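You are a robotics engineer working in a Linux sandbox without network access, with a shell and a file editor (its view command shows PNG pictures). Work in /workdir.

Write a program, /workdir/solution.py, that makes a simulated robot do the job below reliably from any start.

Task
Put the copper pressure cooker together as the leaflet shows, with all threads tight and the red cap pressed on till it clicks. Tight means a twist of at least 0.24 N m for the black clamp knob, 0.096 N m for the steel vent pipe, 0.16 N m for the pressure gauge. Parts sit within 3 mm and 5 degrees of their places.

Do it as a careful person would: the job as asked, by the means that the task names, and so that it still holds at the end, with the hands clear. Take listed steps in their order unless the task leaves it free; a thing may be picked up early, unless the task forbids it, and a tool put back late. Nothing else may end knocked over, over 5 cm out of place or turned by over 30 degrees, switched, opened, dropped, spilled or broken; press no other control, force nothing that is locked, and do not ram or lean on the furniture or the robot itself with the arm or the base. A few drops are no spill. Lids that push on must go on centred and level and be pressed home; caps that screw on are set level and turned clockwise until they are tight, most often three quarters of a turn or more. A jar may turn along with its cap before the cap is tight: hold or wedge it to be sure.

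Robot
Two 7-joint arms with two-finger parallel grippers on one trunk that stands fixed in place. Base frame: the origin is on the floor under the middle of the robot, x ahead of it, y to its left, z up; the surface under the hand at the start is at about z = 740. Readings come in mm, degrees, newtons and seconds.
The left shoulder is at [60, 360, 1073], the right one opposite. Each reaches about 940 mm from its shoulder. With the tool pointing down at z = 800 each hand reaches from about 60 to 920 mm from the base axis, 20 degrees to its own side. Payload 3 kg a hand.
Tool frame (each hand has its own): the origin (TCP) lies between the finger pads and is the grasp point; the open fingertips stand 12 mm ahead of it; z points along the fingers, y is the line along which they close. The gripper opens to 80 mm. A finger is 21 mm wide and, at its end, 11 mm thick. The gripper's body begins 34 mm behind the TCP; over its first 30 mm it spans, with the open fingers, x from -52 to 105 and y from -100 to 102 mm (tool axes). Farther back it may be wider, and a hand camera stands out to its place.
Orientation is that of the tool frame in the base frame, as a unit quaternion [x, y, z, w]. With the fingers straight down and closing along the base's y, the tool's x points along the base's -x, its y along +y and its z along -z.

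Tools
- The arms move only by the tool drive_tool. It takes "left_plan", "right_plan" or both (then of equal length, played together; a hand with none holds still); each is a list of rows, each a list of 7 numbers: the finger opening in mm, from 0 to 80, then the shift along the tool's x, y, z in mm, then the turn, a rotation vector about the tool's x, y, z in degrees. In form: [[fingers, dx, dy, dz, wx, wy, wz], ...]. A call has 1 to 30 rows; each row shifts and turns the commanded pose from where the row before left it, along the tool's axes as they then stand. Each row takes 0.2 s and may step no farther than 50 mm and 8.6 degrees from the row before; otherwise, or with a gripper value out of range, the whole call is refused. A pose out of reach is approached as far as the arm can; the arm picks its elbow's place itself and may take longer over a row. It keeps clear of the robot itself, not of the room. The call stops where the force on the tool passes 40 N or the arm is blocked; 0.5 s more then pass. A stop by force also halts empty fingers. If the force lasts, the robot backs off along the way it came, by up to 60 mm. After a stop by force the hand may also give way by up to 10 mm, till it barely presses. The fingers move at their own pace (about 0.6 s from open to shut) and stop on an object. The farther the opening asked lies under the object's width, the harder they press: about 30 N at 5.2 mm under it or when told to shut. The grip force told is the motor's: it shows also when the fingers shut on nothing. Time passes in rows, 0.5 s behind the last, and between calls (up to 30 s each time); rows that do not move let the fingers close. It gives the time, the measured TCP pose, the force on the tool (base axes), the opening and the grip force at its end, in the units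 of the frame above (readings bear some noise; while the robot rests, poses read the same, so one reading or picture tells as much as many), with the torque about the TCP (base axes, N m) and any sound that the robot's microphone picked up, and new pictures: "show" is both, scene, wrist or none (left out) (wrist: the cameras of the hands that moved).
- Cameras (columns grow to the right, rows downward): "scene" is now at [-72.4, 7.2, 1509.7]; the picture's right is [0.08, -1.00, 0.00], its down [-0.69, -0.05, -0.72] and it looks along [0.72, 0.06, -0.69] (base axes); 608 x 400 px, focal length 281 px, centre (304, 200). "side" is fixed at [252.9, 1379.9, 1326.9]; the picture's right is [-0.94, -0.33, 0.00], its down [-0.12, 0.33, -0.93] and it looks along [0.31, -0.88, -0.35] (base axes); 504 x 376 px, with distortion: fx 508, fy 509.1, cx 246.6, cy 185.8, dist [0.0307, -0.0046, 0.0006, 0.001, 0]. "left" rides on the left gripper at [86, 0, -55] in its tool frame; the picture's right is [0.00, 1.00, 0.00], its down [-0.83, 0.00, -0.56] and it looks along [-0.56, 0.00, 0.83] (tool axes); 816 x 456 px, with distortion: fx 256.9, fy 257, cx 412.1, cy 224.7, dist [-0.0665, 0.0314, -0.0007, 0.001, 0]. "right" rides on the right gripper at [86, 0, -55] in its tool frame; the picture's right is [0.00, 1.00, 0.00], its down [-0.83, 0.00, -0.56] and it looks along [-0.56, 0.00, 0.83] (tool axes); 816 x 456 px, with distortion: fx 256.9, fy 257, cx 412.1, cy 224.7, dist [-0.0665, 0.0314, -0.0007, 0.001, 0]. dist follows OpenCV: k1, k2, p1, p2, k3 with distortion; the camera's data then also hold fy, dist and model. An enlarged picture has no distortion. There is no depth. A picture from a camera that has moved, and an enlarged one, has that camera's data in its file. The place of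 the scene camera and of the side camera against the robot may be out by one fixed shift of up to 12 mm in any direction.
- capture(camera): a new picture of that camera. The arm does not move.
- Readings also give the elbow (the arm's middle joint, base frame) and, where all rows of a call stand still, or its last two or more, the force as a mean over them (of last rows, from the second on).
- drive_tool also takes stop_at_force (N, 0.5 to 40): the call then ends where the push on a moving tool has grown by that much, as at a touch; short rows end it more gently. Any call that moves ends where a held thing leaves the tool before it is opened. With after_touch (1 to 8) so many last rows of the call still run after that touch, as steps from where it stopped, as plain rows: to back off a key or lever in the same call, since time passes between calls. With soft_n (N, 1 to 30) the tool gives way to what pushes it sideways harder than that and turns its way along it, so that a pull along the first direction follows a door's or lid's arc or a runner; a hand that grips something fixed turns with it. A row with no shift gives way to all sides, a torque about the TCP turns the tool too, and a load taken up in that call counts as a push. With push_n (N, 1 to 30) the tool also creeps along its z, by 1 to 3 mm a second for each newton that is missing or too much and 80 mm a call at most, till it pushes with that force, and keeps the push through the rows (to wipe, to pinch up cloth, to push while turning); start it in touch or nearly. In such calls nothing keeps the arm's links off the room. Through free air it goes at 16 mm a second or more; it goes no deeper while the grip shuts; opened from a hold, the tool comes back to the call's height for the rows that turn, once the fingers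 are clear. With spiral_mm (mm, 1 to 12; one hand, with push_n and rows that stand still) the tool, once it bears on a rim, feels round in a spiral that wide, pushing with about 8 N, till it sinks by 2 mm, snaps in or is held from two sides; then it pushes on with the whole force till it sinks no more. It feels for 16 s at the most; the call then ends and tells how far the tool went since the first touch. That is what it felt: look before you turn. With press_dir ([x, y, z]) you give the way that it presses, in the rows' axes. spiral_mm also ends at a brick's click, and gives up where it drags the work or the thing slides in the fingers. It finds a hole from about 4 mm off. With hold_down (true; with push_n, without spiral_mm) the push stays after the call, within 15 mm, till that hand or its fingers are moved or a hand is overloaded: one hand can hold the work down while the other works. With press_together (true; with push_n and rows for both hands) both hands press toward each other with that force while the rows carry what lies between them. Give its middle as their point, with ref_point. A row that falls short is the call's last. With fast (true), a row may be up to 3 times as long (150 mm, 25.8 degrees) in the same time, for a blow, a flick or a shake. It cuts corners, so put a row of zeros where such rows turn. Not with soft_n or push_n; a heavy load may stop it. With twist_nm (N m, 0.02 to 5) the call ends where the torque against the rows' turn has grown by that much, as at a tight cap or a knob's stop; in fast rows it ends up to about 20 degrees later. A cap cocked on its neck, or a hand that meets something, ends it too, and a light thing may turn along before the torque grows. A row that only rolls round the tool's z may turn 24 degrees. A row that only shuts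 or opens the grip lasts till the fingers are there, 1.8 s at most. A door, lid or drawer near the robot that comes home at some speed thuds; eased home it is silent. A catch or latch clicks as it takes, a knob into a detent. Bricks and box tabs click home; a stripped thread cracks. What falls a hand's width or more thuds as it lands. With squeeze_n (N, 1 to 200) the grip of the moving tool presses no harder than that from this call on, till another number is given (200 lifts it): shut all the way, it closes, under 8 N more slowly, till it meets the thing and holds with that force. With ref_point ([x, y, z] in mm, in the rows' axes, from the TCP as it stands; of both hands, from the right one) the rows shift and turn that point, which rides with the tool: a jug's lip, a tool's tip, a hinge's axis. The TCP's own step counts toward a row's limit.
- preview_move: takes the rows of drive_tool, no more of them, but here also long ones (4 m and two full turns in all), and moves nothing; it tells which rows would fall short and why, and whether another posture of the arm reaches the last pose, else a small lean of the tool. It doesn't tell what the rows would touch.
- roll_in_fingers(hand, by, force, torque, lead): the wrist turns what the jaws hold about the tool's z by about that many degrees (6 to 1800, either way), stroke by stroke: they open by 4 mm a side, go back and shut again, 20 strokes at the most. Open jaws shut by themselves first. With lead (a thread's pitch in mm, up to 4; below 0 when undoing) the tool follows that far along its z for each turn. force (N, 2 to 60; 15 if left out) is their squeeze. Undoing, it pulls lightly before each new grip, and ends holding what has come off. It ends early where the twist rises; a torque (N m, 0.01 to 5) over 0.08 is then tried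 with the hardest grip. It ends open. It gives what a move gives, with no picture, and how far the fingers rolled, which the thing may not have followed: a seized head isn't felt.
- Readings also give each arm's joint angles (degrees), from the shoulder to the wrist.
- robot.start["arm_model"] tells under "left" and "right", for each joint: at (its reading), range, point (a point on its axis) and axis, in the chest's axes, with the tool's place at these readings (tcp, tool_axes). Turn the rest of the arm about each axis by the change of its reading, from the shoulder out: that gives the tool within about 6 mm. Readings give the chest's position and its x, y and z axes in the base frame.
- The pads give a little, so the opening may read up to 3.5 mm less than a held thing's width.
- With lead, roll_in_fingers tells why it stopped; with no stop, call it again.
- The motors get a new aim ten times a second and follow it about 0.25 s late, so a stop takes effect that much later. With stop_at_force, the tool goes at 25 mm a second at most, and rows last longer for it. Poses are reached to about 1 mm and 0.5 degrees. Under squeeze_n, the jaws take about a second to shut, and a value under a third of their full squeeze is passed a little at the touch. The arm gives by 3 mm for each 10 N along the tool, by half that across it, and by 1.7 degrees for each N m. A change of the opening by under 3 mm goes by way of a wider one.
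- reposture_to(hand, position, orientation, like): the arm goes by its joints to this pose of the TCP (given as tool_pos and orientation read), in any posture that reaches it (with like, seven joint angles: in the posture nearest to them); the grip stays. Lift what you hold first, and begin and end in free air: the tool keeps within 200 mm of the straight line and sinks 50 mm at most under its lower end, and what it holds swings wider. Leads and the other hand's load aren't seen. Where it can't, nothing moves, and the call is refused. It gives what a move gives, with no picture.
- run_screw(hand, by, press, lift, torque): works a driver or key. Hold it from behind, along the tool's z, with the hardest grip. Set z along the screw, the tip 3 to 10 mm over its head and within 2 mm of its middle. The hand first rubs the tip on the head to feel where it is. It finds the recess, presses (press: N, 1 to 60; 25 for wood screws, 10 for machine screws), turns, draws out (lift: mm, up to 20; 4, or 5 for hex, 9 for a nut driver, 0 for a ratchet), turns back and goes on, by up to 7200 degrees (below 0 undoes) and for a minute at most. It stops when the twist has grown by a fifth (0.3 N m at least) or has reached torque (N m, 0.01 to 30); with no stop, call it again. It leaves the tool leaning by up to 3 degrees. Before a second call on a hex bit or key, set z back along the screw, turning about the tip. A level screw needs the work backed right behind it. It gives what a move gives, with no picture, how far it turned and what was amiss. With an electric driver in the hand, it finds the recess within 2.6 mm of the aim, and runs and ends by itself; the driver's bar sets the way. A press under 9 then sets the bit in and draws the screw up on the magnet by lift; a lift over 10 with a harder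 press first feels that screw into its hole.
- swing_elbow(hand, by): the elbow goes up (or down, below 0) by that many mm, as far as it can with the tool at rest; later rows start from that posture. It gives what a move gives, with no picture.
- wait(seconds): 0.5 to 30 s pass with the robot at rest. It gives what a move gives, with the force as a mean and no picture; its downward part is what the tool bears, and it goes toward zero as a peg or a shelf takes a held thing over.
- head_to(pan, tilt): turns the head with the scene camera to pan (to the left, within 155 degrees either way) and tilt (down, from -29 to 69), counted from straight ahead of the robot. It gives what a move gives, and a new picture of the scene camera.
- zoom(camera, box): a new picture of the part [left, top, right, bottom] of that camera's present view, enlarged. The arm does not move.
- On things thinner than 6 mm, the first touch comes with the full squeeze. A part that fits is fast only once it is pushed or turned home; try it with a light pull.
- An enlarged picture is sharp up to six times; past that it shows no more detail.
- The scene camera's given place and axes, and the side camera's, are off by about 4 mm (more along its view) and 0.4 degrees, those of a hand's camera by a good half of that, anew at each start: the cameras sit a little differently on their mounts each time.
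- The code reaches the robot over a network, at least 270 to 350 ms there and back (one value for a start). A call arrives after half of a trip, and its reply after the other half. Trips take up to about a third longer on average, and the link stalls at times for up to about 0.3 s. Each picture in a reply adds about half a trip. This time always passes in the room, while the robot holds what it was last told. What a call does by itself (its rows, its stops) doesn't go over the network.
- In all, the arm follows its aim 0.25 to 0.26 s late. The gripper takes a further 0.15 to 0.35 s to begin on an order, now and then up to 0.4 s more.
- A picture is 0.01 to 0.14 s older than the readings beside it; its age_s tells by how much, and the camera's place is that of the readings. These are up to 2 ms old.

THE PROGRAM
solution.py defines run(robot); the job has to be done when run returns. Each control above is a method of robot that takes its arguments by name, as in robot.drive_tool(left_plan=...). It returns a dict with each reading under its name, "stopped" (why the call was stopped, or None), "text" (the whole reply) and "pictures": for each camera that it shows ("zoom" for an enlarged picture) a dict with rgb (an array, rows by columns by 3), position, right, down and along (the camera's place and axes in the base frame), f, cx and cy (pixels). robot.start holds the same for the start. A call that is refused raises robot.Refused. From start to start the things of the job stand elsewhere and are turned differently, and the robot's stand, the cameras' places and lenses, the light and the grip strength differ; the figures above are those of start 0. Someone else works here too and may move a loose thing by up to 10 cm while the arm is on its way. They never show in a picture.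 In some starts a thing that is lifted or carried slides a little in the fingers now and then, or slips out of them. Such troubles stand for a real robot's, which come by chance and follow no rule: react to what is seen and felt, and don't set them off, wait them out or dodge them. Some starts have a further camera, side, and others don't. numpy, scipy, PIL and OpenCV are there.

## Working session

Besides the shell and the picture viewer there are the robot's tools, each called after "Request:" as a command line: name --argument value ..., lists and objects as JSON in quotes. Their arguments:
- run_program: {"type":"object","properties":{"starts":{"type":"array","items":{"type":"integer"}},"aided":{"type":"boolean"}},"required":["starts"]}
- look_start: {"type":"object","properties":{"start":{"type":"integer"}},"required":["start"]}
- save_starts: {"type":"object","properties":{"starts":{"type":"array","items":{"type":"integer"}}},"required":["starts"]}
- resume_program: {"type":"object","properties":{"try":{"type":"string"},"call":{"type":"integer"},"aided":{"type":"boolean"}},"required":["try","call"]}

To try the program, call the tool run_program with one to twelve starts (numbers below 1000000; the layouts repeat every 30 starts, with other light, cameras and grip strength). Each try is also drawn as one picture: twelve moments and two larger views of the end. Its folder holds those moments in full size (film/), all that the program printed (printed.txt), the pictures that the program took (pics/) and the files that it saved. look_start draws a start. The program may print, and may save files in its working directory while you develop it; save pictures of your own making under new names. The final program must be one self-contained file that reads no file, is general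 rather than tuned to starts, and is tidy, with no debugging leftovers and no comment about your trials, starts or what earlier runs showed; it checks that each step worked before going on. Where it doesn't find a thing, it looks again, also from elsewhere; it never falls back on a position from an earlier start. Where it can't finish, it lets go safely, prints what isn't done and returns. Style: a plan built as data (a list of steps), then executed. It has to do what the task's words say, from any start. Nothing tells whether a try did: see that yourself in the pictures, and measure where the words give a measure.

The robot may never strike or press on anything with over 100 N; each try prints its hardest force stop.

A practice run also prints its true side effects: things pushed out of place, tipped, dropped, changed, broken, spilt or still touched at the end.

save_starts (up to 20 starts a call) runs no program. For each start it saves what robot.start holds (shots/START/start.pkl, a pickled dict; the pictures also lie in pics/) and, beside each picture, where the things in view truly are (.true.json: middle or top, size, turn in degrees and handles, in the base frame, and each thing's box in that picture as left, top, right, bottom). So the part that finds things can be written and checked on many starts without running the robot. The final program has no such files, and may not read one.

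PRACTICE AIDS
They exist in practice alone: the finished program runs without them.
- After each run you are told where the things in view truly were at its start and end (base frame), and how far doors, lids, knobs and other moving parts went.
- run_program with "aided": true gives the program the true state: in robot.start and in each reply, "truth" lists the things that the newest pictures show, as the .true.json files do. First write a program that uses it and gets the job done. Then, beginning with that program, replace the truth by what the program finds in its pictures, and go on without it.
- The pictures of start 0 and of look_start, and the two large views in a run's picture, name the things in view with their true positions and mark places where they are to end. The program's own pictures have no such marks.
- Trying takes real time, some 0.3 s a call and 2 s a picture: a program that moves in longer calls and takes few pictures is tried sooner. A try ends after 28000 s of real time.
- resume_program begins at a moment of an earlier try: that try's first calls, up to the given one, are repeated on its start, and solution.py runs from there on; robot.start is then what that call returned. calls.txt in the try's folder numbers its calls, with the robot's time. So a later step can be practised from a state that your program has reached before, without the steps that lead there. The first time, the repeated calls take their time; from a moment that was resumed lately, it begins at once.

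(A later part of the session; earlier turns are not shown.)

```bash
cd /workdir && sed -n '256,266p' runs/042_start17/calls.txt | cut -c1-260; echo; sed -n '150,158p' runs/042_start2/calls.txt | cut -c1-260; cat src/d_arm.py
```

```text
256 716.8 s drive_tool
257 717.1 s zoom
258 722.5 s drive_tool
259 723.7 s drive_tool
260 724.9 s drive_tool
261 726.1 s drive_tool
262 727.2 s drive_tool
263 728.5 s drive_tool
264 731.0 s drive_tool
265 733.0 s drive_tool
266 736.9 s drive_tool

150 415.9 s drive_tool
151 416.3 s zoom
152 421.8 s drive_tool
153 423.1 s drive_tool
154 424.3 s drive_tool
155 426.8 s drive_tool
156 428.9 s drive_tool
157 431.8 s drive_tool
158 433.7 s drive_tool


# ---------------------------------------------------------------------------------------------
# Arms
# ---------------------------------------------------------------------------------------------

OPEN, SHUT = 80.0, 0.0
ROWS_PER_CALL = 30
GIVE = 0.3
FULL_SQUEEZE = 200
ARM_LENGTH, STRAIGHT_ELBOW, LEAST_SLACK = 719.0, 27.0, 3.0
FARTHEST_ACROSS, FOREARM_RADIUS = 235.0, 52.0


class Kinematics:
    """The joint model of one arm, for many poses at a time."""

    def __init__(self, model, chest):
        self.rest = np.array(model["at"], float)
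        self.axes = unit(model["axis"]) @ chest[:3, :3].T
        self.points = carry(chest, model["point"])
        self.screws = np.array([np.block([[np.cross(np.eye(3), axis), np.cross(point, axis)[:, None]], [np.zeros(4)]])
                                for axis, point in zip(self.axes, self.points)])
        self.tool = chest @ frame(np.array(model["tool_axes"]).T, model["tcp"])
        self.limits = np.array(model["range"], float)
        self.shoulder = self.points[0]
        self.sense = np.sign(self.axes[0][2])
        self.reserve = 0.0

    def forward(self, joints):
        """Tool poses, and the axes and places of the joints."""
        change = np.radians(joints - self.rest)[..., None, None]
        poses = np.eye(4) + np.sin(change) * self.screws + (1 - np.cos(change)) * (self.screws @ self.screws)
        for joint in range(1, 7):
            poses[:, joint] = poses[:, joint - 1] @ poses[:, joint]
        axes, points = (np.einsum("njab,jb->nja", poses[..., :3, :3], vectors) for vectors in (self.axes, self.points))
        return poses[:, -1] @ self.tool, axes, points + place_of(poses)

    def forearm(self, joints):
        """The middles of balls that together take up the room of the wrist and the forearm."""
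        _, axes, points = self.forward(joints)
        ways = np.stack([axes[:, 5], unit(points[:, 3] - points[:, 5])], axis=1)
        return points[:, 5:6] + lattice(spread(84, 42), (0, 70, 140)) @ ways

    def solve(self, poses):
        """Elbow-up joint angles for these poses, and the slack of each: degrees to a joint's limit or mm to full stretch."""
        poses = np.reshape(poses, (-1, 4, 4))
        out = heading(place_of(poses) - 200 * axis_of(poses) - self.shoulder)
        joints = np.tile([0.0, 35, 0, 95, 0, 50, 0], (len(poses), 1))
        joints[:, 0] = self.sense * out
        middle = self.limits[6].mean()
        joints[:, 6] = middle + wrap(self.sense * (out - self.twist(poses)) - middle)
        for _ in range(25):
            now, axes, points = self.forward(joints)
            miss = np.concatenate([(place_of(poses) - place_of(now)) / 200,
                                   np.radians(turn_of(poses @ inverse(now))),
                                   -0.02 * np.radians(joints[:, 2:3])], axis=1)
            jacobian = np.zeros((len(poses), 7, 7))
            jacobian[:, :3] = np.cross(axes, place_of(now)[:, None] - points).transpose(0, 2, 1) / 200
            jacobian[:, 3:6] = axes.transpose(0, 2, 1)
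            jacobian[:, 6, 2] = 0.02
            normal = jacobian.transpose(0, 2, 1) @ jacobian + 2e-3 * np.eye(7)
            step = np.degrees(np.linalg.solve(normal, jacobian.transpose(0, 2, 1) @ miss[..., None])[..., 0])
            joints += step * np.minimum(1, 20 / np.abs(step).max(axis=1, keepdims=True).clip(1e-9))
            joints[:, 3] = np.maximum(joints[:, 3], 30)
            if np.abs(step).max() < 0.05:
                break
        joints[:, 6] = middle + wrap(joints[:, 6] - middle)
        slack = np.minimum(joints - self.limits[:, 0], self.limits[:, 1] - joints)
        slack[:, 3] = np.minimum(slack[:, 3], ARM_LENGTH * (1 - np.cos(np.radians(joints[:, 3] - STRAIGHT_ELBOW) / 2)) - self.reserve)
        slack[:, 2], slack[:, 4], slack[:, 6] = 55 - np.abs(joints[:, 2]), 90 - np.abs(joints[:, 4]), slack[:, 6] - 15
        across = -np.sign(self.shoulder[1]) * carry(poses, [Z * 0, Z * -200])[..., 1]
        slack = np.c_[slack, (FARTHEST_ACROSS - across) / 5]
        reached = np.abs(miss[:, :6]).max(axis=1) < 0.005
        return joints, np.where(reached, slack.min(axis=1), -90.0)

    @staticmethod
    def twist(poses):
        """The yaw of a hand once its lean is taken out."""
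        quaternion = Rotation.from_matrix((poses @ FINGERS_DOWN)[..., :3, :3]).as_quat()
        return wrap(2 * np.degrees(np.arctan2(quaternion[..., 2], quaternion[..., 3])))


class Link:
    """The robot's controls, with its newest readings and the sounds heard so far."""

    def __init__(self, robot):
        self.robot, self.readings, self.sounds = robot, dict(robot.start), []

    def call(self, control, **arguments):
        try:
            reply = getattr(self.robot, control)(**arguments)
        except self.robot.Refused as refusal:
            raise Trouble(f"{control} was refused: {refusal}") from None
        self.readings.update({key: value for key, value in reply.items() if key != "pictures"})
        self.sounds += [word for line in reply["text"].splitlines() if line.startswith("heard") for word in re.findall("[a-z]+", line)[1:]]
        return reply


class Arm:
    """One arm with its gripper."""

    def __init__(self, link, name):
        self.link, self.name = link, name
        start = link.readings
        chest = frame(np.array(start["chest axes"]).T, start["chest position"])
        self.kinematics = Kinematics(start["arm_model"][name], chest)
        self.side = np.sign(self.kinematics.shoulder[1])
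        self.opening = OPEN
        self.aim = self.pose

    def reading(self, what):
        return np.array(self.link.readings[f"{self.name}_{what}"], float)

    @property
    def pose(self):
        return frame(Rotation.from_quat(self.reading("orientation")).as_matrix(), self.reading("tool_pos"))

    @property
    def width(self):
        return float(self.reading("grip_width"))

    @property
    def force(self):
        return self.reading("ft_force")

    @property
    def down(self):
        """Straight down, in the tool's axes."""
        return [float(v) for v in -self.aim[2, :3]]

    def torque_about(self, point):
        """The torque against a clockwise turn about the upright through a point."""
        return (self.reading("wrist_torque") + np.cross(place_of(self.pose) - point, self.force) / 1000)[2]

    def slack(self, poses):
        return self.kinematics.solve(poses)[1]

    def within_reach(self, poses):
        """The poses, with those that are too far out drawn in toward the shoulder."""
        poses = np.array(poses)
        inward = unit((self.kinematics.shoulder - place_of(poses)) * [1, 1, 0])
        short = flat_distance(place_of(poses), self.kinematics.shoulder) > 600
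        for _ in range(30):
            if short.any():
                short[short] = self.slack(poses[short]) < LEAST_SLACK
                poses[short, :3, 3] += 6 * inward[short]
        return list(poses)

    def raise_elbow(self):
        """Brings the elbow back over the arm if it has wandered to one side."""
        if abs(self.reading("joint angles")[2]) > 20:
            self.link.call("swing_elbow", hand=self.name, by=150)
            self.aim = self.pose

    def follow(self, way, **options):
        """Drives along a way of poses and finger openings, one row each, and gives the last reply."""
        for first in range(0, len(way), ROWS_PER_CALL):
            rows = []
            for item in way[first:first + ROWS_PER_CALL]:
                pose, self.opening = (self.aim, item) if np.isscalar(item) else (item, self.opening)
                step = inverse(self.aim) @ pose
                rows.append([round(float(v), 4) for v in (self.opening, *place_of(step), *turn_of(step))])
                self.aim = pose
            reply = self.link.call("drive_tool", **{f"{self.name}_plan": rows}, **options)
            gap, spin = place_of(self.pose) - place_of(self.aim), turn_of(self.pose @ inverse(self.aim))
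            if reply["stopped"] or "push_n" in options or np.linalg.norm(gap) > 5 or np.linalg.norm(spin) > 2:
                self.aim = shift(-GIVE * (self.force @ axis_of(self.pose)) * axis_of(self.pose)) @ self.pose
            elif np.linalg.norm(self.force) < 2.5:
                self.aim = shift(gap / 3) @ turn(spin / 3, place_of(self.aim)) @ self.aim
            if "out of reach" in reply["text"]:
                self.aim, self.kinematics.reserve = self.pose, min(self.kinematics.reserve + 3, 9)
                raise Trouble(f"the {self.name} hand fell short of its aim")
            if reply["stopped"]:
                break
        return reply

    def line(self, target, step=35.0, start=None):
        """Poses along the straight way to the target."""
        start = self.aim if start is None else start
        way, spin = place_of(target) - place_of(start), turn_of(target @ inverse(start))
        return [shift(way * t) @ turn(spin * t, place_of(start)) @ start
                for t in steps_up_to(1, max(np.linalg.norm(way) / step, np.linalg.norm(spin) / 8))]

    def arc(self, start, target, step=40.0):
        """Poses along a straight way on which the hand turns round the side that its last joint allows."""
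        kinematics = self.kinematics
        ends = np.array([start, target])
        joints, _ = kinematics.solve(ends)
        twists = kinematics.twist(ends)
        expected = kinematics.sense * (np.diff(joints[:, 0]) - np.diff(joints[:, 6]))[0]
        spin = expected + wrap(twists[1] - twists[0] - expected)
        leans = [turn_of(swing(-Z, axis_of(end))) for end in ends]
        way = place_of(target) - place_of(start)
        angle = np.hypot(spin, np.linalg.norm(leans[1] - leans[0])) + 0.2 * np.linalg.norm(leans[1] - leans[0])
        return [shift(place_of(start) + way * t) @ turn(leans[0] * (1 - t) + leans[1] * t)
                @ turn(Z * (twists[0] + spin * t)) @ FINGERS_DOWN for t in steps_up_to(1, max(np.linalg.norm(way) / step, angle / 7.5))]

    def move(self, target, step=35.0, **options):
        return self.follow(self.line(target, step) + [target], **options)

    def hold_still(self, rows=2, **options):
        return self.follow([self.aim] * rows, **options)

    def settle(self, target, within=0.6):
        """Nudges the aim till the hand reads as being at the target, or bears on something."""
        for _ in range(5):
            way, spin = place_of(target) - place_of(self.pose), turn_of(target @ inverse(self.pose))
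            way, spin = way * (np.abs(way) > within), spin * (np.abs(spin) > 0.7 * within)
            if not way.any() and not spin.any() or max(np.hypot(*self.force[:2]), self.force[2]) > 3:
                break
            aim = shift(way) @ turn(spin, place_of(self.aim)) @ self.aim
            if self.follow(self.line(aim, 4) + [aim], stop_at_force=8)["stopped"]:
                break

    def set_fingers(self, opening, **options):
        return self.follow([min(opening, OPEN), self.aim], **options)

    def wind(self, angle, about, **options):
        """Turns the hand clockwise about the upright through a point."""
        if tilt_of(self.aim) > 178 and flat_distance(place_of(self.pose), about) < 1.5:
            way = [self.aim @ turn(Z * done) for done in steps_up_to(angle, abs(angle) / 23.9)]
        else:
            way = [turn(-Z * done, about) @ self.aim for done in steps_up_to(angle, abs(angle) / 8)]
        if self.follow(way + way[-1:], **options)["stopped"]:
            raise Trouble(f"the {self.name} hand was stopped in a turn")

    def stir(self, radius, twist, about):
        """Bears down lightly while circling and twisting to and fro about a point, to find the way past a rim."""
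        way = [shift(radius * toward(angle)) @ turn(Z * twist * np.sin(np.radians(2.5 * angle)), about) @ self.aim
               for angle in np.arange(0.0, 720, 40)]
        self.follow(way + [self.aim], push_n=3, press_dir=self.down)

    def lower(self, depth, step=1.0, force=4.0):
        """Goes straight down and tells whether it touched something on the way."""
        return bool(self.move(raised(self.aim, -depth), step, stop_at_force=force)["stopped"])
```

```bash
cd /workdir && cat src/f_parts.py src/j_planner.py
```

```text
# ---------------------------------------------------------------------------------------------
# The parts. Each has its origin in the middle of its foot; the pot's handles and the lid's ears lie along x.
# ---------------------------------------------------------------------------------------------

STUDS = [(-110.0, 0.0), (110.0, 0.0)]
PIPE_POST, CAP_POST, GAUGE_POST = (-43.45, -30.45), (43.45, -30.45), (0.0, 53.0)
TURN_STEP = 15
GRIP_GAP = 4.5
SMALL_LEANS = (0, 8, -8, 16, -16, 25, -25, 35, -35, 45, -45)
ALL_LEANS = (*SMALL_LEANS, *range(55, 170, 10), *range(-55, -170, -10), 180)


def hexagon(radius, at):
    return toward(np.arange(30.0, 390, 60))[:, :2] * radius + at


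def post(radius, bottom, top, at):
    return Lathe([(0, bottom), (radius, bottom), (radius, top - 1), (radius - 1, top), (0, top)], at=at)


def lobes():
    angles = np.arange(0.0, 360, 10)
    return toward(angles)[:, :2] * (16.6 - 1.28 * np.cos(np.radians(6 * angles)))[:, None]


POT = Shape(
    Lathe([(0, 0), (76, 0), (77.7, 1), (77.7, 86), (90.5, 86), (90.5, 93.75), (87.4, 93.75), (87.4, 89.7),
           (76.25, 89.7), (76.25, 6.1), (74, 4), (0, 4)], creases=(5, 6, 7, 8, 9)),
    *[block((0.71 * x, 1.14 * x), (-23.3, 23.3), (73.4, 83.9), creases=False) for x, _ in STUDS],
    *[post(3.97, 83, 120, at) for at in STUDS])
TRIVET = Shape(block((-66.9, 66.9), (-1.35, 1.35), (0, 15.4)), block((-1.35, 1.35), (-66.9, 66.9), (0, 15.3)))
INSERT = Shape(Lathe([(0, 0), (70.9, 0), (71.7, 36), (70.1, 36), (69.3, 4.8), (3.95, 3), (3.95, 49), (9.85, 49),
                      (9.85, 61.3), (0, 61.3)], creases=(3, 4, 8)))
RING = Shape(Lathe([(76.4, 0), (85.5, 0), (85.5, 9.8), (76.4, 9.8)], creases=(2, 3)))
LID = Shape(
    Lathe([(0, 0), (74, 0), (74, 6.9), (89.1, 6.9), (89.1, 10.7), (76.9, 10.7), (71.4, 17), (50, 18), (0, 18)], (4, 5)),
    Lathe([(0, 17), (13.8, 17), (13.8, 20.8), (6.75, 20.8), (6.75, 34.2), (12.7, 34.2), (15.7, 36.6), (15.7, 45.3),
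           (13.3, 48.8), (0, 48.8)]),
    *[Lathe([(4.9, 7), (14.65, 7), (14.65, 10.6), (4.9, 10.6)], (2, 3), at) for at in STUDS],
    Prism(hexagon(7.8, PIPE_POST), 16, 19.35), post(2.55, 17, 27.9, PIPE_POST),
    Prism(hexagon(8.9, GAUGE_POST), 16, 19.45), post(4.7, 17, 28.7, GAUGE_POST),
    cylinder(10.9, 16, 19.5, CAP_POST, creases=(2,)), post(5.95, 17, 27.3, CAP_POST),
    unseen=[block((0.78 * x, 0.93 * x), (-12, 12), (6.6, 11.1)) for x, _ in STUDS])
KNOB = Shape(Prism(lobes(), 9.5, 17, creases=False), Prism(0.88 * lobes(), 7.8, 18.4),
             Lathe([(4.2, 0), (9.6, 0), (9.6, 10.5), (9.8, 11.5), (9.8, 18.55), (4.2, 18.55)], creases=(0, 1, 4, 5)))
PIPE = Shape(Lathe([(0, 8), (2.8, 8), (2.8, 0), (9.9, 0), (9.9, 11.2), (3.55, 11.2), (3.55, 30), (2.45, 31.85), (0, 31.85)],
                   creases=(2, 3, 4, 5)))
CAP = Shape(Lathe([(0, 7), (6.2, 7), (6.2, 0), (10.3, 0), (10.3, 13.25), (6.1, 15.2), (0, 16)], creases=(2, 3, 4)))
GAUGE = Shape(Lathe([(0, 9), (5, 9), (5, 0), (9.3, 0), (9.3, 9.9), (5.7, 12.45), (5.7, 33.55), (18.95, 33.55), (18.95, 45.05),
                     (16.85, 45.9), (0, 45.9)], creases=(2, 3, 4, 5, 7, 8, 9)))
WEIGHT = Shape(Lathe([(0, 13.8), (4, 13.8), (5.3, 0), (13.2, 0), (13.2, 14.5), (13.2, 20.4), (5.7, 22.7), (5.7, 25.15),
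                      (0, 25.6)], creases=(2, 3, 4, 5, 6, 7)))
BOARD = Shape(block((-155, 155), (-26, 26), (0, 7.6)), *[cylinder(2.25, 7, 13.3, (x, 0)) for x in range(-125, 150, 50)])
LEAFLET = Shape(block((0, 6), (-208, 208), (0, 4)),
                unseen=[block((6 + z / 2, 170), (-208, 208), (z, z + 30)) for z in range(0, 270, 30)])
SMALL_THING = Shape(cylinder(24, 0, 46))

RED, BRASS, BLUE, BLACK, STEEL = (4.35, 1.8, 0.35), (4.4, 0.6, 1.7), (4.7, -0.9, -0.6), (4.1, 0.1, 0.2), (4.8, 0.1, 0.2)
TONE_SCATTER = (0.5, 0.5, 0.6)


@dataclass(eq=False)
class Grip:
    """A pose of the hand in a part's frame, the width between the pads, and how little it is liked.

    A thin wall may be taken askew; the part then swings into line as the fingers shut.
    """
    pose: np.ndarray
    width: float
    cost: float
    skew: float = 0.0

    @property
    def opening(self):
        return self.width + 2 * GRIP_GAP + 0.8 * abs(self.skew) if self.width else SHUT


def grips(places, width, yaws=(0,), leans=SMALL_LEANS, shallows=(0,), cost=0.0):
    """Grips with the pads at one of the places, the first of which is the best, or held back by one of the shallows."""
    return [Grip(hand_pose(place, yaw, lean) @ shift(0, 0, -PAD_MIDDLE - shallow), width, cost + rank + min(abs(lean), 90) / 8 + shallow / 4)
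            for rank, place in enumerate(places) for yaw in yaws for lean in leans for shallow in shallows]


def askew(straight):
    return [Grip(grip.pose, grip.width, grip.cost + abs(skew) / 10, skew)
            for grip in straight if grip.width < 5 for skew in (-45, -30, -15, 15, 30, 45)]


def fingertips_over(place):
    """Poses of the shut hand with the lowest edge of its fingertips at a place."""
    return [Grip(hand_pose(place, 0, lean) @ shift(-10.5 * np.sign(lean), 0, -12), SHUT, abs(lean) / 2) for lean in SMALL_LEANS]


@dataclass(eq=False)
class Part:
    """A thing on the table.

    It looks the same after each turn by its period. A large one is searched for by its edges at one
    level; a small one may also lie on its side, at one of the given tilts. Its marks have its tone.
    Once mounted, it has a seat on another part, its base; it may have been turned down a thread, or have a flaw that can't be mended.
    While it is lost, it has no pose but a last one.
    """
    name: str
    shape: Shape
    period: float
    grips: list = ()
    level: float = None
    lying: tuple = ()
    tone: tuple = None
    marks: np.ndarray = None
    pose: np.ndarray = None
    last: np.ndarray = None
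    base: "Part" = None
    seat: "Seat" = None
    turned: float = 0.0
    flaw: str = None

    def __post_init__(self):
        self.points = self.shape.surface(np.clip(self.shape.size / 40, 2.5, 12))
        self.marks = self.points if self.marks is None else self.marks
        self.round = self.period < 90
        self.turns = np.array([turn(Z * angle) for angle in np.arange(0, 360, TURN_STEP if self.round else self.period)])
        self.radius = flat_distance(self.points, 0).max()

    @property
    def middle(self):
        return carry(self.pose, self.shape.middle)

    @property
    def root(self):
        return self.base.root if self.base else self

    @property
    def small(self):
        return self.level is None

    def lose(self):
        self.last = self.last if self.pose is None else self.pose
        self.pose = self.base = None

    def lowest(self, pose):
        return carry(pose, self.points)[:, 2].min()

    def slanted(self, pose, tilts, step, yaws=(0,)):
        """Poses that are tilted every way, each with its lowest point as high as in the given one."""
        poses = [turn(tilt * toward(way) + Z * yaw, carry(pose, self.shape.middle)) @ levelled(pose)
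                 for tilt in tilts for way in range(0, 360, step if tilt else 360) for yaw in yaws]
        return [raised(other, self.lowest(pose) - self.lowest(other)) for other in poses]

    def resting(self, place, tilt=0.0, yaw=0.0):
        """The pose with its middle over a place and its lowest point at that height."""
        pose = turn(Z * yaw) @ turn(Y * tilt)
        foot = carry(pose, self.shape.middle * Z) * [1, 1, 0] + Z * self.lowest(pose)
        return shift(place - foot) @ pose

    def motion(self, start, goal):
        """The least motion that takes it from one pose to another, or to one that is just as good."""
        here, there = carry(start, self.shape.middle * Z), carry(goal, self.shape.middle * Z)
        motion = shift(there - here) @ swing(axis_of(start), axis_of(goal), here)
        spin = 0.0 if self.round else wrap(heading((inverse(goal) @ motion @ start)[:3, 0]), self.period)
        return turn(-spin * axis_of(goal), there) @ motion


@dataclass
class Thread:
    """Pitch, the turn down to the seat, the least torque, and the torque that 1 N of squeeze passes on."""
    pitch: float
    turn: float
    torque: float
    friction: float


@dataclass
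class Seat:
    """The place of a part's foot in the frame of its base.

    Coming down, the foot may first meet the base at the entry height. Merely set on, it rests at the
    rest height. Where the hand can't follow it down, it is let go from no more than the drop.
    At a blind seat, the part hides its base from the camera on the way down. A roomy one does not centre it.
    """
    base: str
    place: tuple
    entry: float
    rest: float = None
    drop: float = 0.0
    thread: Thread = None
    blind: bool = False
    roomy: bool = False

    def pose(self, base, height=None):
        return base.pose @ shift(*self.place[:2], self.place[2] if height is None else height)


def kit():
    """The things on the table, by name."""

    def round_grips(heights, width):
        return grips(np.outer(heights, Z), width, leans=ALL_LEANS, shallows=(0, 4.5))

    collar = toward(np.arange(0.0, 360, 20)) * 8.5 + [*CAP_POST, 19.5]
    parts = [
        Part("pot", POT, 180, level=89),
        Part("ring", RING, TURN_STEP, grips([(0, 81, 12.5)], 9, yaws=(0, 180)), level=9.8, tone=BLUE),
        Part("lid", LID, 360, grips([(0, 0, 41)], 31.4, range(0, 360, TURN_STEP)), level=12, tone=RED, marks=collar),
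        Part("insert", INSERT, TURN_STEP, grips([(0, 0, 55)], 19.7) + grips([(-3, 0, 55)], 19.7, leans=(35, 45), shallows=(4.5,))
             + grips([(0, 70.7, 31)], 4.5, yaws=(0, 180), leans=(25, 35, 40), cost=4), level=36, tone=STEEL),
        Part("trivet", TRIVET, 90, grips([(0, 0, 10)], 26, yaws=(45,), leans=SMALL_LEANS[:5], shallows=(3.5,))
             + grips([(x, 0, 13.5) for x in (16, -16, -45, -58)], 3.5, shallows=(0, 6), cost=3), level=15.4),
        Part("board", BOARD, 180, level=7.6),
        Part("leaflet", LEAFLET, 360, level=2),
        *[Part(name, KNOB, 60, round_grips((16, 13, 9), 35.8), lying=(90, 49), tone=BLACK) for name in ("first knob", "second knob")],
        Part("vent pipe", PIPE, TURN_STEP, round_grips((11, 6), 19.8), lying=(90, 108), tone=STEEL),
        Part("cap", CAP, TURN_STEP, round_grips((11.5, 7, 4), 20.6), lying=(90,), tone=RED),
        Part("gauge", GAUGE, TURN_STEP, round_grips((39.5, 36.5), 37.9) + round_grips((6,), 18.6), lying=(74, 90), tone=STEEL),
        Part("weight", WEIGHT, TURN_STEP, round_grips((14, 10), 26.4), lying=(90,), tone=BRASS)]
    return {part.name: part for part in parts}


# ---------------------------------------------------------------------------------------------
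# Choosing the hand and the grip
# ---------------------------------------------------------------------------------------------

RELAY_COST, TOPPLING = 8.0, 105
SHORTEST_STROKE, LONGEST_STROKE = 45, 240


@dataclass
class Stance:
    """A pose of the hand at a part: how far the part still has to fall, and how far the hand can turn it from there."""
    cost: float
    hand: np.ndarray = None
    drop: float = 0.0
    stroke: float = 0.0


class Station:
    """A pose at which a part is taken, put down or turned. Short strokes add up to stroke_cost."""

    def __init__(self, cell, part, pose, drop=0.0, stroke_cost=0.0):
        self.cell, self.part, self.pose, self.stroke_cost = cell, part, pose, stroke_cost
        self.drops, self.stances = np.arange(0, drop + 1, 2.0), {}

    def stance(self, arm, grip):
        """The best way for that hand to be here with that grip."""
        if (arm, grip) not in self.stances:
            cell, part = self.cell, self.part
            poses = self.pose @ part.turns @ turn(Z * grip.skew * (self.pose is part.pose), place_of(grip.pose))
            hands = np.array([raised(poses @ grip.pose, drop) for drop in self.drops])
            with cell.supposing(part, self.pose):
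                costs = cell.pose_costs(arm, hands.reshape(-1, 4, 4), part, grip).reshape(hands.shape[:2])
            if grip.skew and np.isfinite(costs).any():
                costs[:, cell.room(raised(poses, 4), part.points, [part]) < LEAST_ROOM] = np.inf
            strokes, going = np.zeros(costs.shape), np.isfinite(costs)
            if self.stroke_cost:
                for steps in range(1, LONGEST_STROKE // TURN_STEP + 1):
                    going &= np.isfinite(np.roll(costs, steps, axis=1))
                    strokes += TURN_STEP * going
                costs = costs + np.where(strokes >= SHORTEST_STROKE, self.stroke_cost * SHORTEST_STROKE / strokes.clip(1), np.inf)
            costs = costs + (self.drops * (0.67 + self.drops / 64 + min(flat_distance(place_of(grip.pose), 0), 20) / 20))[:, None]
            best = np.unravel_index(costs.argmin(), costs.shape)
            self.stances[arm, grip] = Stance(costs[best], hands[best], self.drops[best[0]], strokes[best])
        return self.stances[arm, grip]


@dataclass
class Move:
    """One hand's visit to some stations, all with the same grip."""
    cost: float
    arm: Arm = None
    grip: Grip = None
    stations: tuple = ()

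    @property
    def stances(self):
        return [station.stance(self.arm, self.grip) for station in self.stations]


class Planner:
    """Finds the moves that take a part to where it belongs."""

    def __init__(self, cell):
        self.cell = cell

    def cheapest(self, grips, stations, limit=np.inf):
        """The best move over these stations that costs less than the limit; its cost is infinite if there is none."""
        best = Move(np.inf)
        for grip, arm in itertools.product(sorted(grips, key=lambda grip: grip.cost), self.cell.arms):
            cost = grip.cost + 0.2 * (arm is not self.cell.arm)
            for station in stations:
                if cost < limit:
                    cost += station.stance(arm, grip).cost
            if cost < limit:
                best, limit = Move(cost, arm, grip, stations), cost
        return best

    def can_take(self, part, limit=np.inf):
        """Whether a hand can grip a part where it is, at a cost under the limit."""
        return self.cheapest(part.grips, [Station(self.cell, part, part.pose)], limit).arm is not None

    def free_place(self, part, arms, reach):
        """The place on the table with the most room for a part, within so much reach of these arms."""
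        cell = self.cell
        places = lattice(np.arange(450, 950, 12), np.arange(-600, 600, 12), [TABLE])
        taken = [carry(other.pose, other.points) for other in cell.standing_parts([part])]
        if cell.vacated is not None:
            taken.append(carry(cell.vacated, cell.parts["lid"].points))
        to_things = cKDTree(np.concatenate(taken)[:, :2]).query(places[:, :2])[0]
        room = np.minimum(to_things, -polygon_distance(cell.table_top.corners, places[:, :2]) - 15) - part.radius
        distance = np.max([flat_distance(places, arm.kinematics.shoulder) for arm in arms], axis=0)
        merit = room.clip(None, 70) - 2 * (distance - reach).clip(0) - flat_distance(places, part.middle) / 50
        return places[np.where(room > 12, merit, -np.inf).argmax()] if room.max() > 12 else None

    def stopovers(self, part, tilt):
        """Stations on free places of the table, with the part upright or on its side."""
        cell = self.cell
        places = [self.free_place(part, arms, 620 if tilt else 760) for arms in (cell.arms[:1], cell.arms[1:], cell.arms)]
        yaws = range(0, 360, 90) if tilt else [heading(part.pose[:3, 0])]
        return [Station(cell, part, part.resting(place, tilt, yaw), drop=14 * part.small)
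                for place in places if place is not None for yaw in yaws]

    def first_move(self, part, targets):
        """The first move of the cheapest route to one of the targets. A part may be put down and gripped anew on the way.

        If there is no such route, it is a move that brings the part into the open: one that tips it over
        if it is upside down, or else one that takes it askew.
        """
        source = Station(self.cell, part, part.pose)
        best, limit, least = None, np.inf, min(self.cheapest(part.grips, [target]).cost for target in targets)
        for tilts in [(), (0,), (90,), (90, 0)] if part.small and tilt_of(part.pose) > 45 else [(), (0,)]:
            if limit <= least + RELAY_COST * len(tilts):
                break
            for route in itertools.product([source], *[self.stopovers(part, tilt) for tilt in tilts], targets):
                cost, moves = RELAY_COST * len(tilts), []
                for leg in zip(route, route[1:]):
                    if cost < limit:
                        moves.append(self.cheapest(part.grips, leg, limit - cost))
                        cost += moves[-1].cost
                if cost < limit:
                    best, limit = moves[0], cost
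        for grips, tilt in [(part.grips, TOPPLING), (part.grips, 180)] if part.small and tilt_of(part.pose) > 120 else [(askew(part.grips), 0)]:
            for stopover in self.stopovers(part, tilt) if best is None else ():
                move = self.cheapest(grips, (source, stopover), limit)
                best, limit = (move, move.cost) if move.arm else (best, limit)
        if best is None:
            part.lose()
            raise Trouble(f"no hand can move the {part.name} from where it is")
        return best

    def visit(self, part, grips, pose, stroke_cost=0.0):
        """The best way to work on a part at a pose."""
        move = self.cheapest(grips, [Station(self.cell, part, pose, stroke_cost=stroke_cost)])
        if move.arm is None:
            raise Trouble(f"no hand can get at the {part.name}")
        return move

    def slide_to(self, pose):
        """The move that slides the closed cooker by its lid, till the lid has that pose."""
        lid = self.cell.parts["lid"]
        return self.cheapest(lid.grips, [Station(self.cell, lid, lid.pose), Station(self.cell, lid, pose)])

    def slide_away_from(self, part):
        """The move that slides the closed cooker aside, if a part lies too close under it to be gripped well."""
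        cell, pot, lid = self.cell, self.cell.parts["pot"], self.cell.parts["lid"]

        def gap(offset):
            return flat_distance(carry(pot.pose, pot.points) + offset, part.middle).min()

        if not lid.base or gap(0) > 45 or part.middle[2] > TABLE + 50 or self.can_take(part, 5):
            return None
        assembly = [other for other in cell.standing_parts() if other.root is pot]
        for offset in sorted((length * toward(way) for length in (35, 55, 75) for way in range(0, 360, 30)), key=gap, reverse=True):
            way = [shift(offset * share + Z * 5) @ pot.pose for share in (0.5, 1)]
            if gap(offset) > gap(0) + 20 and cell.room(way, pot.points, assembly).min() > 4:
                move = self.slide_to(shift(offset) @ lid.pose)
                if move.arm and move.cost < 8:
                    return move
        return None

    def in_the_way(self, part):
        """The loose things that would be caught if this part were lifted."""
        lifted = np.array([raised(part.pose, height) for height in (4, 8, 14, 22, 32)])
        return [other for other in self.cell.standing_parts([part]) if other.grips and not other.base
                and part.shape.distance(carry(inverse(lifted) @ other.pose, other.points).reshape(-1, 3), 3).min() < 1.5
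                and other.middle[2] > part.lowest(part.pose) + 4 and other.radius < part.radius]
```

```bash
cd /workdir && cp solution.py /tmp/sol_nudge.py && cat > solution.py <<'E'
import numpy as np
def run(robot):
    r=robot.start
    def show(r): print(r['right_tool_pos'],r['right_orientation'],r['right_ft_force'],r['right_wrist_torque'],r['right_grip_width'],r.get('stopped'))
    show(r)
    for i in range(8):
        r=robot.drive_tool(right_plan=[[0,0,0,1.5,0,0,0],[0]*7,[0]*7]); show(r)
        if r['right_ft_force'][2]>6: break
    robot.capture(camera='right'); robot.capture(camera='scene')
E
for s in 5 14; do sed -n '/NUDGE/,$p' runs/042_start$s/log.txt | cut -c1-200; done; grep -n "def check_hold" -A32 src/i_scout.py
```

```text
[324s c115 cpu170] NUDGE [742.9 -67.1 745.8] T0.1 y-0.0
[324s c115 cpu172]   move gauge r0/0(2) w37.9 at [757.  -81.3 755.1]
[341s c120 cpu172]   track gauge [ 591.8 -192.1  747.2] T2.3 y-0.0 d[-0.3 -0.2 -1.1] r[-1.3  2.   0. ] s0.63
[346s c122 cpu172]   track gauge [ 593.2 -191.6  747.6] T0.6 y-0.0 d[ 0.4  0.2 -0.2] r[-0.5  0.4 -0. ] s0.56
[352s c124 cpu172]   lower 12.0 touch=False F[-0.8 -0.7 -0.3] [ 592.6 -191.   795.5]
[357s c128 cpu173]   hold gauge  d[ 0.2  0.1 -0.6] r[-0.2 -0.  -0. ] s0.71 w36.2
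[362s c130 cpu173]   hold gauge  d[-0.1  0.   0.1] r[0.1 0.  0. ] s0.75 w36.2
[392s c146 cpu173]   hold gauge  d[ 0. -0. -0.] r[-0.1 -0.  -0. ] s0.68 w36.2
[397s c148 cpu173]   lower 18.0 touch=True F[-1.  -0.9  0.3] load [ 593.3 -191.6  748.4] T0.1 y0.1
[408s c154 cpu176]   id [ 593.4 -191.6  740. ] gauge [ 593.4 -191.6  747.8] T0.0 y0.0 mid [ 593.4 -191.6  770.8] s0.63 tone 0.3  TRUE gauge [594.0, -192.0, 771.0] y-90.0 T0 err[-0.6  0.4 -0.2]
[408s c154 cpu176] MOUNT trivet
[419s c160 cpu178]   track pot [740.2 -67.3 739.5] T0.4 y-90.0 d[ 0. -0. -0.] r[-0. -0. -0.] s0.63
[419s c160 cpu180]   track trivet [739.6 -65.4 745. ] T0.2 y-0.7 d[0. 0. 0.] r[ 0.  -0.1 -0. ] s0.80
[419s c160 cpu180]   INSPECTED trivet [-0.6  1.8  0.7] [-0.4  0.3  0.6]  TRUE trivet [740.0, -65.0, 753.0] y179.0 T0 err[-0.5 -0.4 -0.3]  TRUE pot [740.0, -66.0, 800.0] y-90.0 T0 err[ 0.2 -0.9 -0.4]
[428s c162 cpu180] mem 285 ELBOW (413.0, 57, [12.4, -29.2, -25.7, 152.8]) (415.0, 58, [12.8, -28.7, -26.7, 152.5])
[301s c116 cpu154] NUDGE [776.4  42.  745.2] T0.2 y-88.0
[301s c116 cpu159]   move gauge l0/0(4) w37.9 at [790.1  56.7 754.7]
[316s c118 cpu159]   track gauge [628.5 -85.7 747.9] T0.2 y0.0 d[-0.2 -0.4 -0.5] r[0.2 0.  0. ] s0.80
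[321s c120 cpu159]   track gauge [628.4 -85.6 748.1] T0.2 y0.0 d[-0.  -0.   0.1] r[ 0.2  0.1 -0. ] s0.82
[329s c124 cpu159]   lower 12.0 touch=False F[ 0.3 -0.2  0.1] [629.4 -85.8 795.1]
[336s c129 cpu160]   hold gauge  d[ 0.3  0.3 -0.1] r[-0.2 -0.1  0. ] s0.76 w36.4
[340s c131 cpu160]   hold gauge  d[ 0.1 -0.  -0. ] r[ 0.1 -0.  -0. ] s0.74 w36.4
[379s c154 cpu161]   hold gauge  d[-0.1  0.   0.1] r[-0.1 -0.   0. ] s0.76 w36.4
[384s c156 cpu161]   lower 18.0 touch=True F[ 0.   0.3 -0.5] load [629.4 -85.9 748.4] T0.3 y-0.2
[395s c162 cpu164]   id [629.4 -85.8 740. ] gauge [629.1 -85.3 748.4] T0.0 y-0.0 mid [629.1 -85.3 771.3] s0.70 tone 0.2  TRUE gauge [629.0, -85.0, 771.0] y-90.0 T0 err[ 0.1 -0.3  0.3]
[395s c162 cpu164] MOUNT trivet
[410s c169 cpu166]   track pot [774.8  39.9 739.5] T0.5 y-89.9 d[ 0. -0.  0.] r[0. 0. 0.] s0.64
[410s c169 cpu168]   track trivet [774.1  38.9 745.4] T0.3 y-88.5 d[-0.  0.  0.] r[ 0.1 -0.   0. ] s0.77
[410s c169 cpu168]   INSPECTED trivet [-0.9 -1.   1.3] [ 0.   0.6 -1.4]  TRUE trivet [774.0, 39.0, 753.0] y-89.0 T0 err[ 0.  -0.2  0.1]  TRUE pot [776.0, 40.0, 800.0] y-90.0 T0 err[-0.7 -0.3 -0.6]
[421s c172 cpu168] mem 282 ELBOW (439.9, 68, [-14.0, 57.5, -3.6, 75.0]) (387.7, 20, [1.9, -26.5, -15.5, 152.6])
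216:    def check_hold(self):
217-        """Measures how the load sits in the fingers."""
218-        cell, part = self.cell, self.cell.load
219-        camera = cell.cameras[cell.arm]
220-        view = camera.look(carry(cell.arm.pose @ cell.hold, part.points[::3] + 6 * unit(part.points[::3] - part.shape.middle)))
221-        view.blinds += cell.scenery()
222-        view = view.seen_from_tool()
223-        guesses = [turn(Y * angle, Z * PAD_MIDDLE) @ hold for angle in (0, -7, 7, -14, 14, -22, 22) for hold in spins_of(part, cell.hold)]
224-        slid, shifted = (locate(part.shape, guesses, [view], offsets, IN_FINGERS)
225-                         for offsets in (np.outer(np.arange(-2, 13), cell.arm.down), lattice(spread(10, 2), [0], spread(10, 2))))
226-        hold, support = shifted if shifted[1] > slid[1] + 0.06 else slid
227-        if support < LEAST_SUPPORT or cell.arm.width < 0.5:
228-            raise Trouble(f"the {part.name} is not in the fingers as it should be")
229-        cell.hold = hold
```

Request:
resume_program --try "042_start2" --call 154

```text
start 2: the program ran to its end; ended at 429 s after 8 calls; force stops 0; side effects: cooker pot is still touched; cooker gauge is still touched; picture: runs/043_start2/film.png
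truly, at the start (base frame, mm): copper cooker pot middle [776.0, -31.0, 800.0], turned -90.0 degrees; cross trivet middle [895.0, 178.0, 748.0], turned -53.0 degrees; steel steamer insert middle [921.0, -201.0, 771.0], turned -90.0 degrees; blue sealing ring middle [741.0, 298.0, 745.0], turned -105.0 degrees; steel cooker lid middle [728.0, -317.0, 764.0], turned -23.0 degrees; brass valve weight middle [649.0, 134.0, 757.0], turned -86.0 degrees; black clamp knob middle [650.0, 245.0, 749.0], turned -89.0 degrees; black clamp knob middle [735.0, 320.0, 749.0], turned 154.0 degrees; steel vent pipe middle [683.0, 164.0, 756.0], turned -81.0 degrees; red safety cap middle [626.0, -104.0, 756.0], turned -91.0 degrees; pressure gauge middle [629.0, -156.0, 771.0], turned -90.0 degrees
truly, at the end (base frame, mm): copper cooker pot middle [776.0, -31.0, 800.0], turned -90.0 degrees; cross trivet middle [775.0, -31.0, 753.0], turned -112.0 degrees; steel steamer insert middle [921.0, -201.0, 771.0], turned -90.0 degrees; blue sealing ring middle [741.0, 298.0, 745.0], turned -105.0 degrees; steel cooker lid middle [728.0, -317.0, 764.0], turned -23.0 degrees; brass valve weight middle [649.0, 134.0, 757.0], turned -86.0 degrees; black clamp knob middle [650.0, 245.0, 749.0], turned -89.0 degrees; black clamp knob middle [735.0, 320.0, 749.0], turned 154.0 degrees; steel vent pipe middle [683.0, 164.0, 756.0], turned -81.0 degrees; red safety cap middle [626.0, -104.0, 756.0], turned -91.0 degrees; pressure gauge middle [764.0, -3.0, 785.0], turned -80.0 degrees; leaflet middle [1139.0, -31.0, 873.0], turned -90.0 degrees
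[765.1, -3.1, 814.5] [-0.574, 0.819, -0.005, -0.001] [-0.2, 0.7, -0.5] [0.01, -0.01, -0.02] 36.4 None
[765.4, -3.0, 813.1] [-0.574, 0.819, -0.005, -0.001] [-0.1, -0.3, -0.8] [-0.01, 0.02, 0.02] 36.4 None
[765.3, -3.0, 811.9] [-0.574, 0.819, -0.005, -0.001] [0.3, 0.1, -1.2] [0.0, 0.01, 0.0] 36.4 None
[765.0, -3.2, 810.3] [-0.574, 0.819, -0.005, -0.001] [-0.1, -0.1, -0.1] [0.01, 0.02, -0.06] 36.4 None
[764.9, -3.1, 809.8] [-0.574, 0.819, -0.002, -0.003] [0.8, 0.7, 2.1] [0.04, 0.19, -0.03] 36.4 None
[764.8, -3.0, 809.6] [-0.574, 0.819, 0.0, -0.003] [0.3, -0.9, 3.2] [0.1, 0.23, -0.04] 36.4 None
[764.7, -2.9, 809.3] [-0.574, 0.819, 0.002, -0.004] [-0.2, -0.1, 7.4] [0.16, 0.42, -0.01] 36.4 None
```

```bash
cd /workdir && cp /tmp/sol_nudge.py solution.py && cat src/g_cell.py && grep -n -i -B2 -A25 "def hand_" src/b_solids.py src/a_geometry.py | head -120; ls runs/043_start2/pics | tail
```

```text
# ---------------------------------------------------------------------------------------------
# The work place: what stands where, and ways for the hands that keep clear of it
# ---------------------------------------------------------------------------------------------

TABLE = 740.0
LEAST_ROOM, TRAVEL_ROOM = 1.2, 20.0
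FOLDED = 25.0


def strain(slack):
    """The cost of working so near the arm's limits."""
    return np.where(slack >= LEAST_SLACK, (18 - slack).clip(0) / 2.5, np.inf)


class Cell:
    """The two hands and the things on the table.

    One hand works at a time, and may hold a part. While the cooker is slid aside, the pose of its lid is kept as vacated.
    """

    def __init__(self, robot):
        self.link = Link(robot)
        self.arms = [Arm(self.link, name) for name in ("left", "right")]
        self.cameras = {arm: Camera(arm) for arm in self.arms}
        self.parts = kit()
        self.table_top = self.arm = self.load = self.hold = self.vacated = None

    def standing_parts(self, but=()):
        return [part for part in self.parts.values() if part.pose is not None and part not in (*but, self.load)]

    def scenery(self, but=()):
        """Shapes and poses of all that may hide something."""
        return [(part.shape, part.pose) for part in self.standing_parts(but)]

    def landmark(self, part):
        """What shows best where a part is: the lid, for the pot that it covers."""
        lid = self.parts["lid"]
        return lid if lid.base is part else part

    def relocate(self, part, pose):
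        """Notes a part's new pose. All that is assembled with it has slid along."""
        slide = standing(place_of(pose) * [1, 1, 0]) @ standing(-place_of(part.pose) * [1, 1, 0])
        if part.period > 90:
            slide = turn(Z * turn_of(pose @ inverse(part.pose))[2], place_of(pose)) @ slide
        for other in self.standing_parts([part]):
            if other.root is part.root:
                other.pose = slide @ other.pose
        part.pose = pose

    @contextlib.contextmanager
    def supposing(self, part, pose):
        """Lets a part count as being at another pose for a while, a large one with all that is assembled with it."""
        actual = {other: other.pose for other in self.parts.values()}
        if not part.small:
            self.relocate(part, pose)
        part.pose = pose
        yield
        for other in actual:
            other.pose = actual[other]

    def clearance(self, clouds, but, within):
        """For each cloud of points, how near it comes to the table or to a part."""
        least = np.minimum(clouds[..., 2].min(axis=1) - TABLE, within)
        lows, highs = (np.array([end(clouds[..., i]) for i in range(3)]) for end in (np.min, np.max))
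        for part in self.standing_parts(but):
            corners = carry(part.pose, lattice(*part.shape.box.T))
            low, high = corners.min(axis=0) - within, corners.max(axis=0) + within
            if (lows < high).all() and (highs > low).all():
                near = clouds[..., 2] < high[2]
                near[near] = ((clouds[near] > low) & (clouds[near] < high)).all(axis=-1)
                np.minimum.at(least, np.nonzero(near)[0], part.shape.distance(carry(inverse(part.pose), clouds[near]), within))
        return least

    def room(self, poses, points, but=(), within=8.0):
        """For each pose, the clearance of the points that it carries."""
        poses = np.reshape(poses, (-1, 4, 4))
        return np.concatenate([self.clearance(carry(poses[i:i + 60], points), but, within) for i in range(0, len(poses), 60)])

    def forearm_room(self, arm, joints):
        return self.clearance(arm.kinematics.forearm(joints), (), FOREARM_RADIUS + 2 * TRAVEL_ROOM) - FOREARM_RADIUS

    def bulk(self, arm):
        """Points of a hand and of what it holds, in the tool's frame."""
        points = [HAND_POINTS, finger_points(max(arm.width, arm.opening))]
        if self.load and arm is self.arm:
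            points.append(carry(self.hold, self.load.points))
        return np.concatenate(points)

    def way_up(self, arm):
        """The nearest pose, level with the hand, from which it can go straight up with its load."""
        bulk = self.bulk(arm)
        for offset in sorted(lattice(spread(60, 15), spread(60, 15), [0]), key=np.linalg.norm):
            way = [offset / 2, *(offset + Z * height for height in range(0, 120, 8))]
            if self.room([shift(step) @ arm.aim for step in way], bulk).min() > LEAST_ROOM:
                return shift(offset) @ arm.aim
        return arm.aim

    def travel(self, arm, target):
        """Goes to the target, high enough on the way to clear all things.

        The elbow is raised before the arm folds up, where it would else swing out into the room.
        """
        target = arm.within_reach([target])[0]
        straight, bulk = np.array([arm.aim, *arm.arc(arm.aim, target)]), self.bulk(arm)
        for level in straight[:, 2, 3].min() + np.arange(0, 300, 12):
            way = straight.copy()
            way[:, 2, 3] = np.maximum(way[:, 2, 3], level)
            if (self.room(way, bulk, within=TRAVEL_ROOM).min() >= TRAVEL_ROOM
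                    and self.forearm_room(arm, arm.kinematics.solve(way)[0]).min() >= TRAVEL_ROOM):
                break
        rows = []
        for pose in [*arm.within_reach(way), target]:
            rows += arm.line(pose, 45 if rows and pose is not target else 25, rows[-1] if rows else None)
        folding = np.argmax(np.r_[arm.kinematics.solve(rows)[0][:, 1] < FOLDED, True])
        for stretch in (rows[:folding], rows[folding:]):
            if stretch:
                arm.raise_elbow()
                if arm.follow(stretch + stretch[-1:])["stopped"]:
                    raise Trouble(f"the {arm.name} hand was stopped on its way")

    def park(self, arm):
        home = hand_pose((430, arm.side * 450, TABLE + 280))
        if np.linalg.norm(place_of(inverse(home) @ arm.aim)) > 10:
            self.travel(arm, home)

    def use(self, arm):
        """Parks the other hand and opens this one."""
        for other in self.arms:
            if other is not arm:
                self.park(other)
        self.arm, arm.opening = arm, OPEN

    def pose_costs(self, arm, poses, part, grip):
        """How awkward it is to come down to each of these hand poses and shut on a part; infinite where it can't be done."""
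        costs = np.where((tilt_of(poses) > 100) & (np.abs(poses[:, 2, 1]) < 0.4), 0.0, np.inf)
        points = np.concatenate([HAND_POINTS, finger_points(grip.opening)])
        costs[(poses[:, 2] @ np.c_[points, np.ones(len(points))].T).min(axis=1) < TABLE + LEAST_ROOM] = np.inf
        fine = np.isfinite(costs)
        if fine.any():
            joints, slack = arm.kinematics.solve(np.concatenate([poses[fine], raised(poses[fine], 70)]))
            joints = joints[:fine.sum()]
            slack = np.minimum(slack.reshape(2, -1).min(axis=0), self.forearm_room(arm, joints) / 2)
            costs[fine] = strain(slack) + np.abs(joints[:, 6] - arm.kinematics.limits[6].mean()) / 200
        for height, bulk, but in [(0, finger_points(grip.width), [part])] + [(height, points, []) for height in (0, 15, 35, 60)]:
            fine = np.isfinite(costs)
            if fine.any():
                room = self.room(raised(poses[fine], height), bulk, but)
                costs[fine] += np.where(room >= LEAST_ROOM, (4 - room).clip(0) / 3, np.inf)
        return costs

    def viewpoints(self, part, count=2):
        """An arm, and poses of its hand from which the camera sees a part from different sides."""
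        yaws, leans, heights = lattice(np.arange(-180, 180, 30), (0, 15, 35), (95, 150)).T
        points = carry(part.pose, part.points[::max(len(part.points) // 40, 1)])
        poses = np.array([hand_pose(part.middle + Z * (height + part.shape.size / 10) - toward(yaw) * (20 + 1.5 * lean), yaw, lean)
                          for yaw, lean, height in zip(yaws, leans, heights)])
        awkwardness = leans / 15 + heights / 50
        awkwardness[self.room(poses, np.r_[HAND_POINTS, finger_points(OPEN)], within=TRAVEL_ROOM) < TRAVEL_ROOM] = np.inf
        for i in np.flatnonzero(np.isfinite(awkwardness)):
            awkwardness[i] += 10 * np.mean(~self.cameras[self.arms[0]].view_from(poses[i]).sees(points, self.scenery([part])))
        best = (np.inf, None, [])
        for arm in self.arms:
            slack = arm.slack(np.concatenate([poses, raised(poses, 50)])).reshape(2, -1).min(axis=0)
            costs = awkwardness + strain(slack) + np.abs(wrap(yaws - arm.kinematics.twist(arm.aim))) / 300
            total, chosen = 3.0 * (arm is not self.arm), []
            for _ in range(count):
                i = costs.argmin()
                total, chosen = total + costs[i], chosen + [poses[i]]
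                costs = costs + (75 - np.abs(wrap(yaws - yaws[i]))).clip(0) / 10
            best = min(best, (total, arm, chosen), key=lambda option: option[0])
        if best[1] is None:
            raise Trouble(f"no hand can get a look at the {part.name}")
        return best[1:]
src/a_geometry.py-133-
src/a_geometry.py-134-
src/a_geometry.py:135:def hand_pose(position, yaw=0.0, lean=0.0):
src/a_geometry.py-136-    """Fingers down, the camera behind them as seen along yaw; lean tips the fingers away from it."""
src/a_geometry.py-137-    return standing(position, yaw) @ turn(-Y * lean) @ FINGERS_DOWN
190_right.json
190_right.png
191_scene.json
191_scene.png
```

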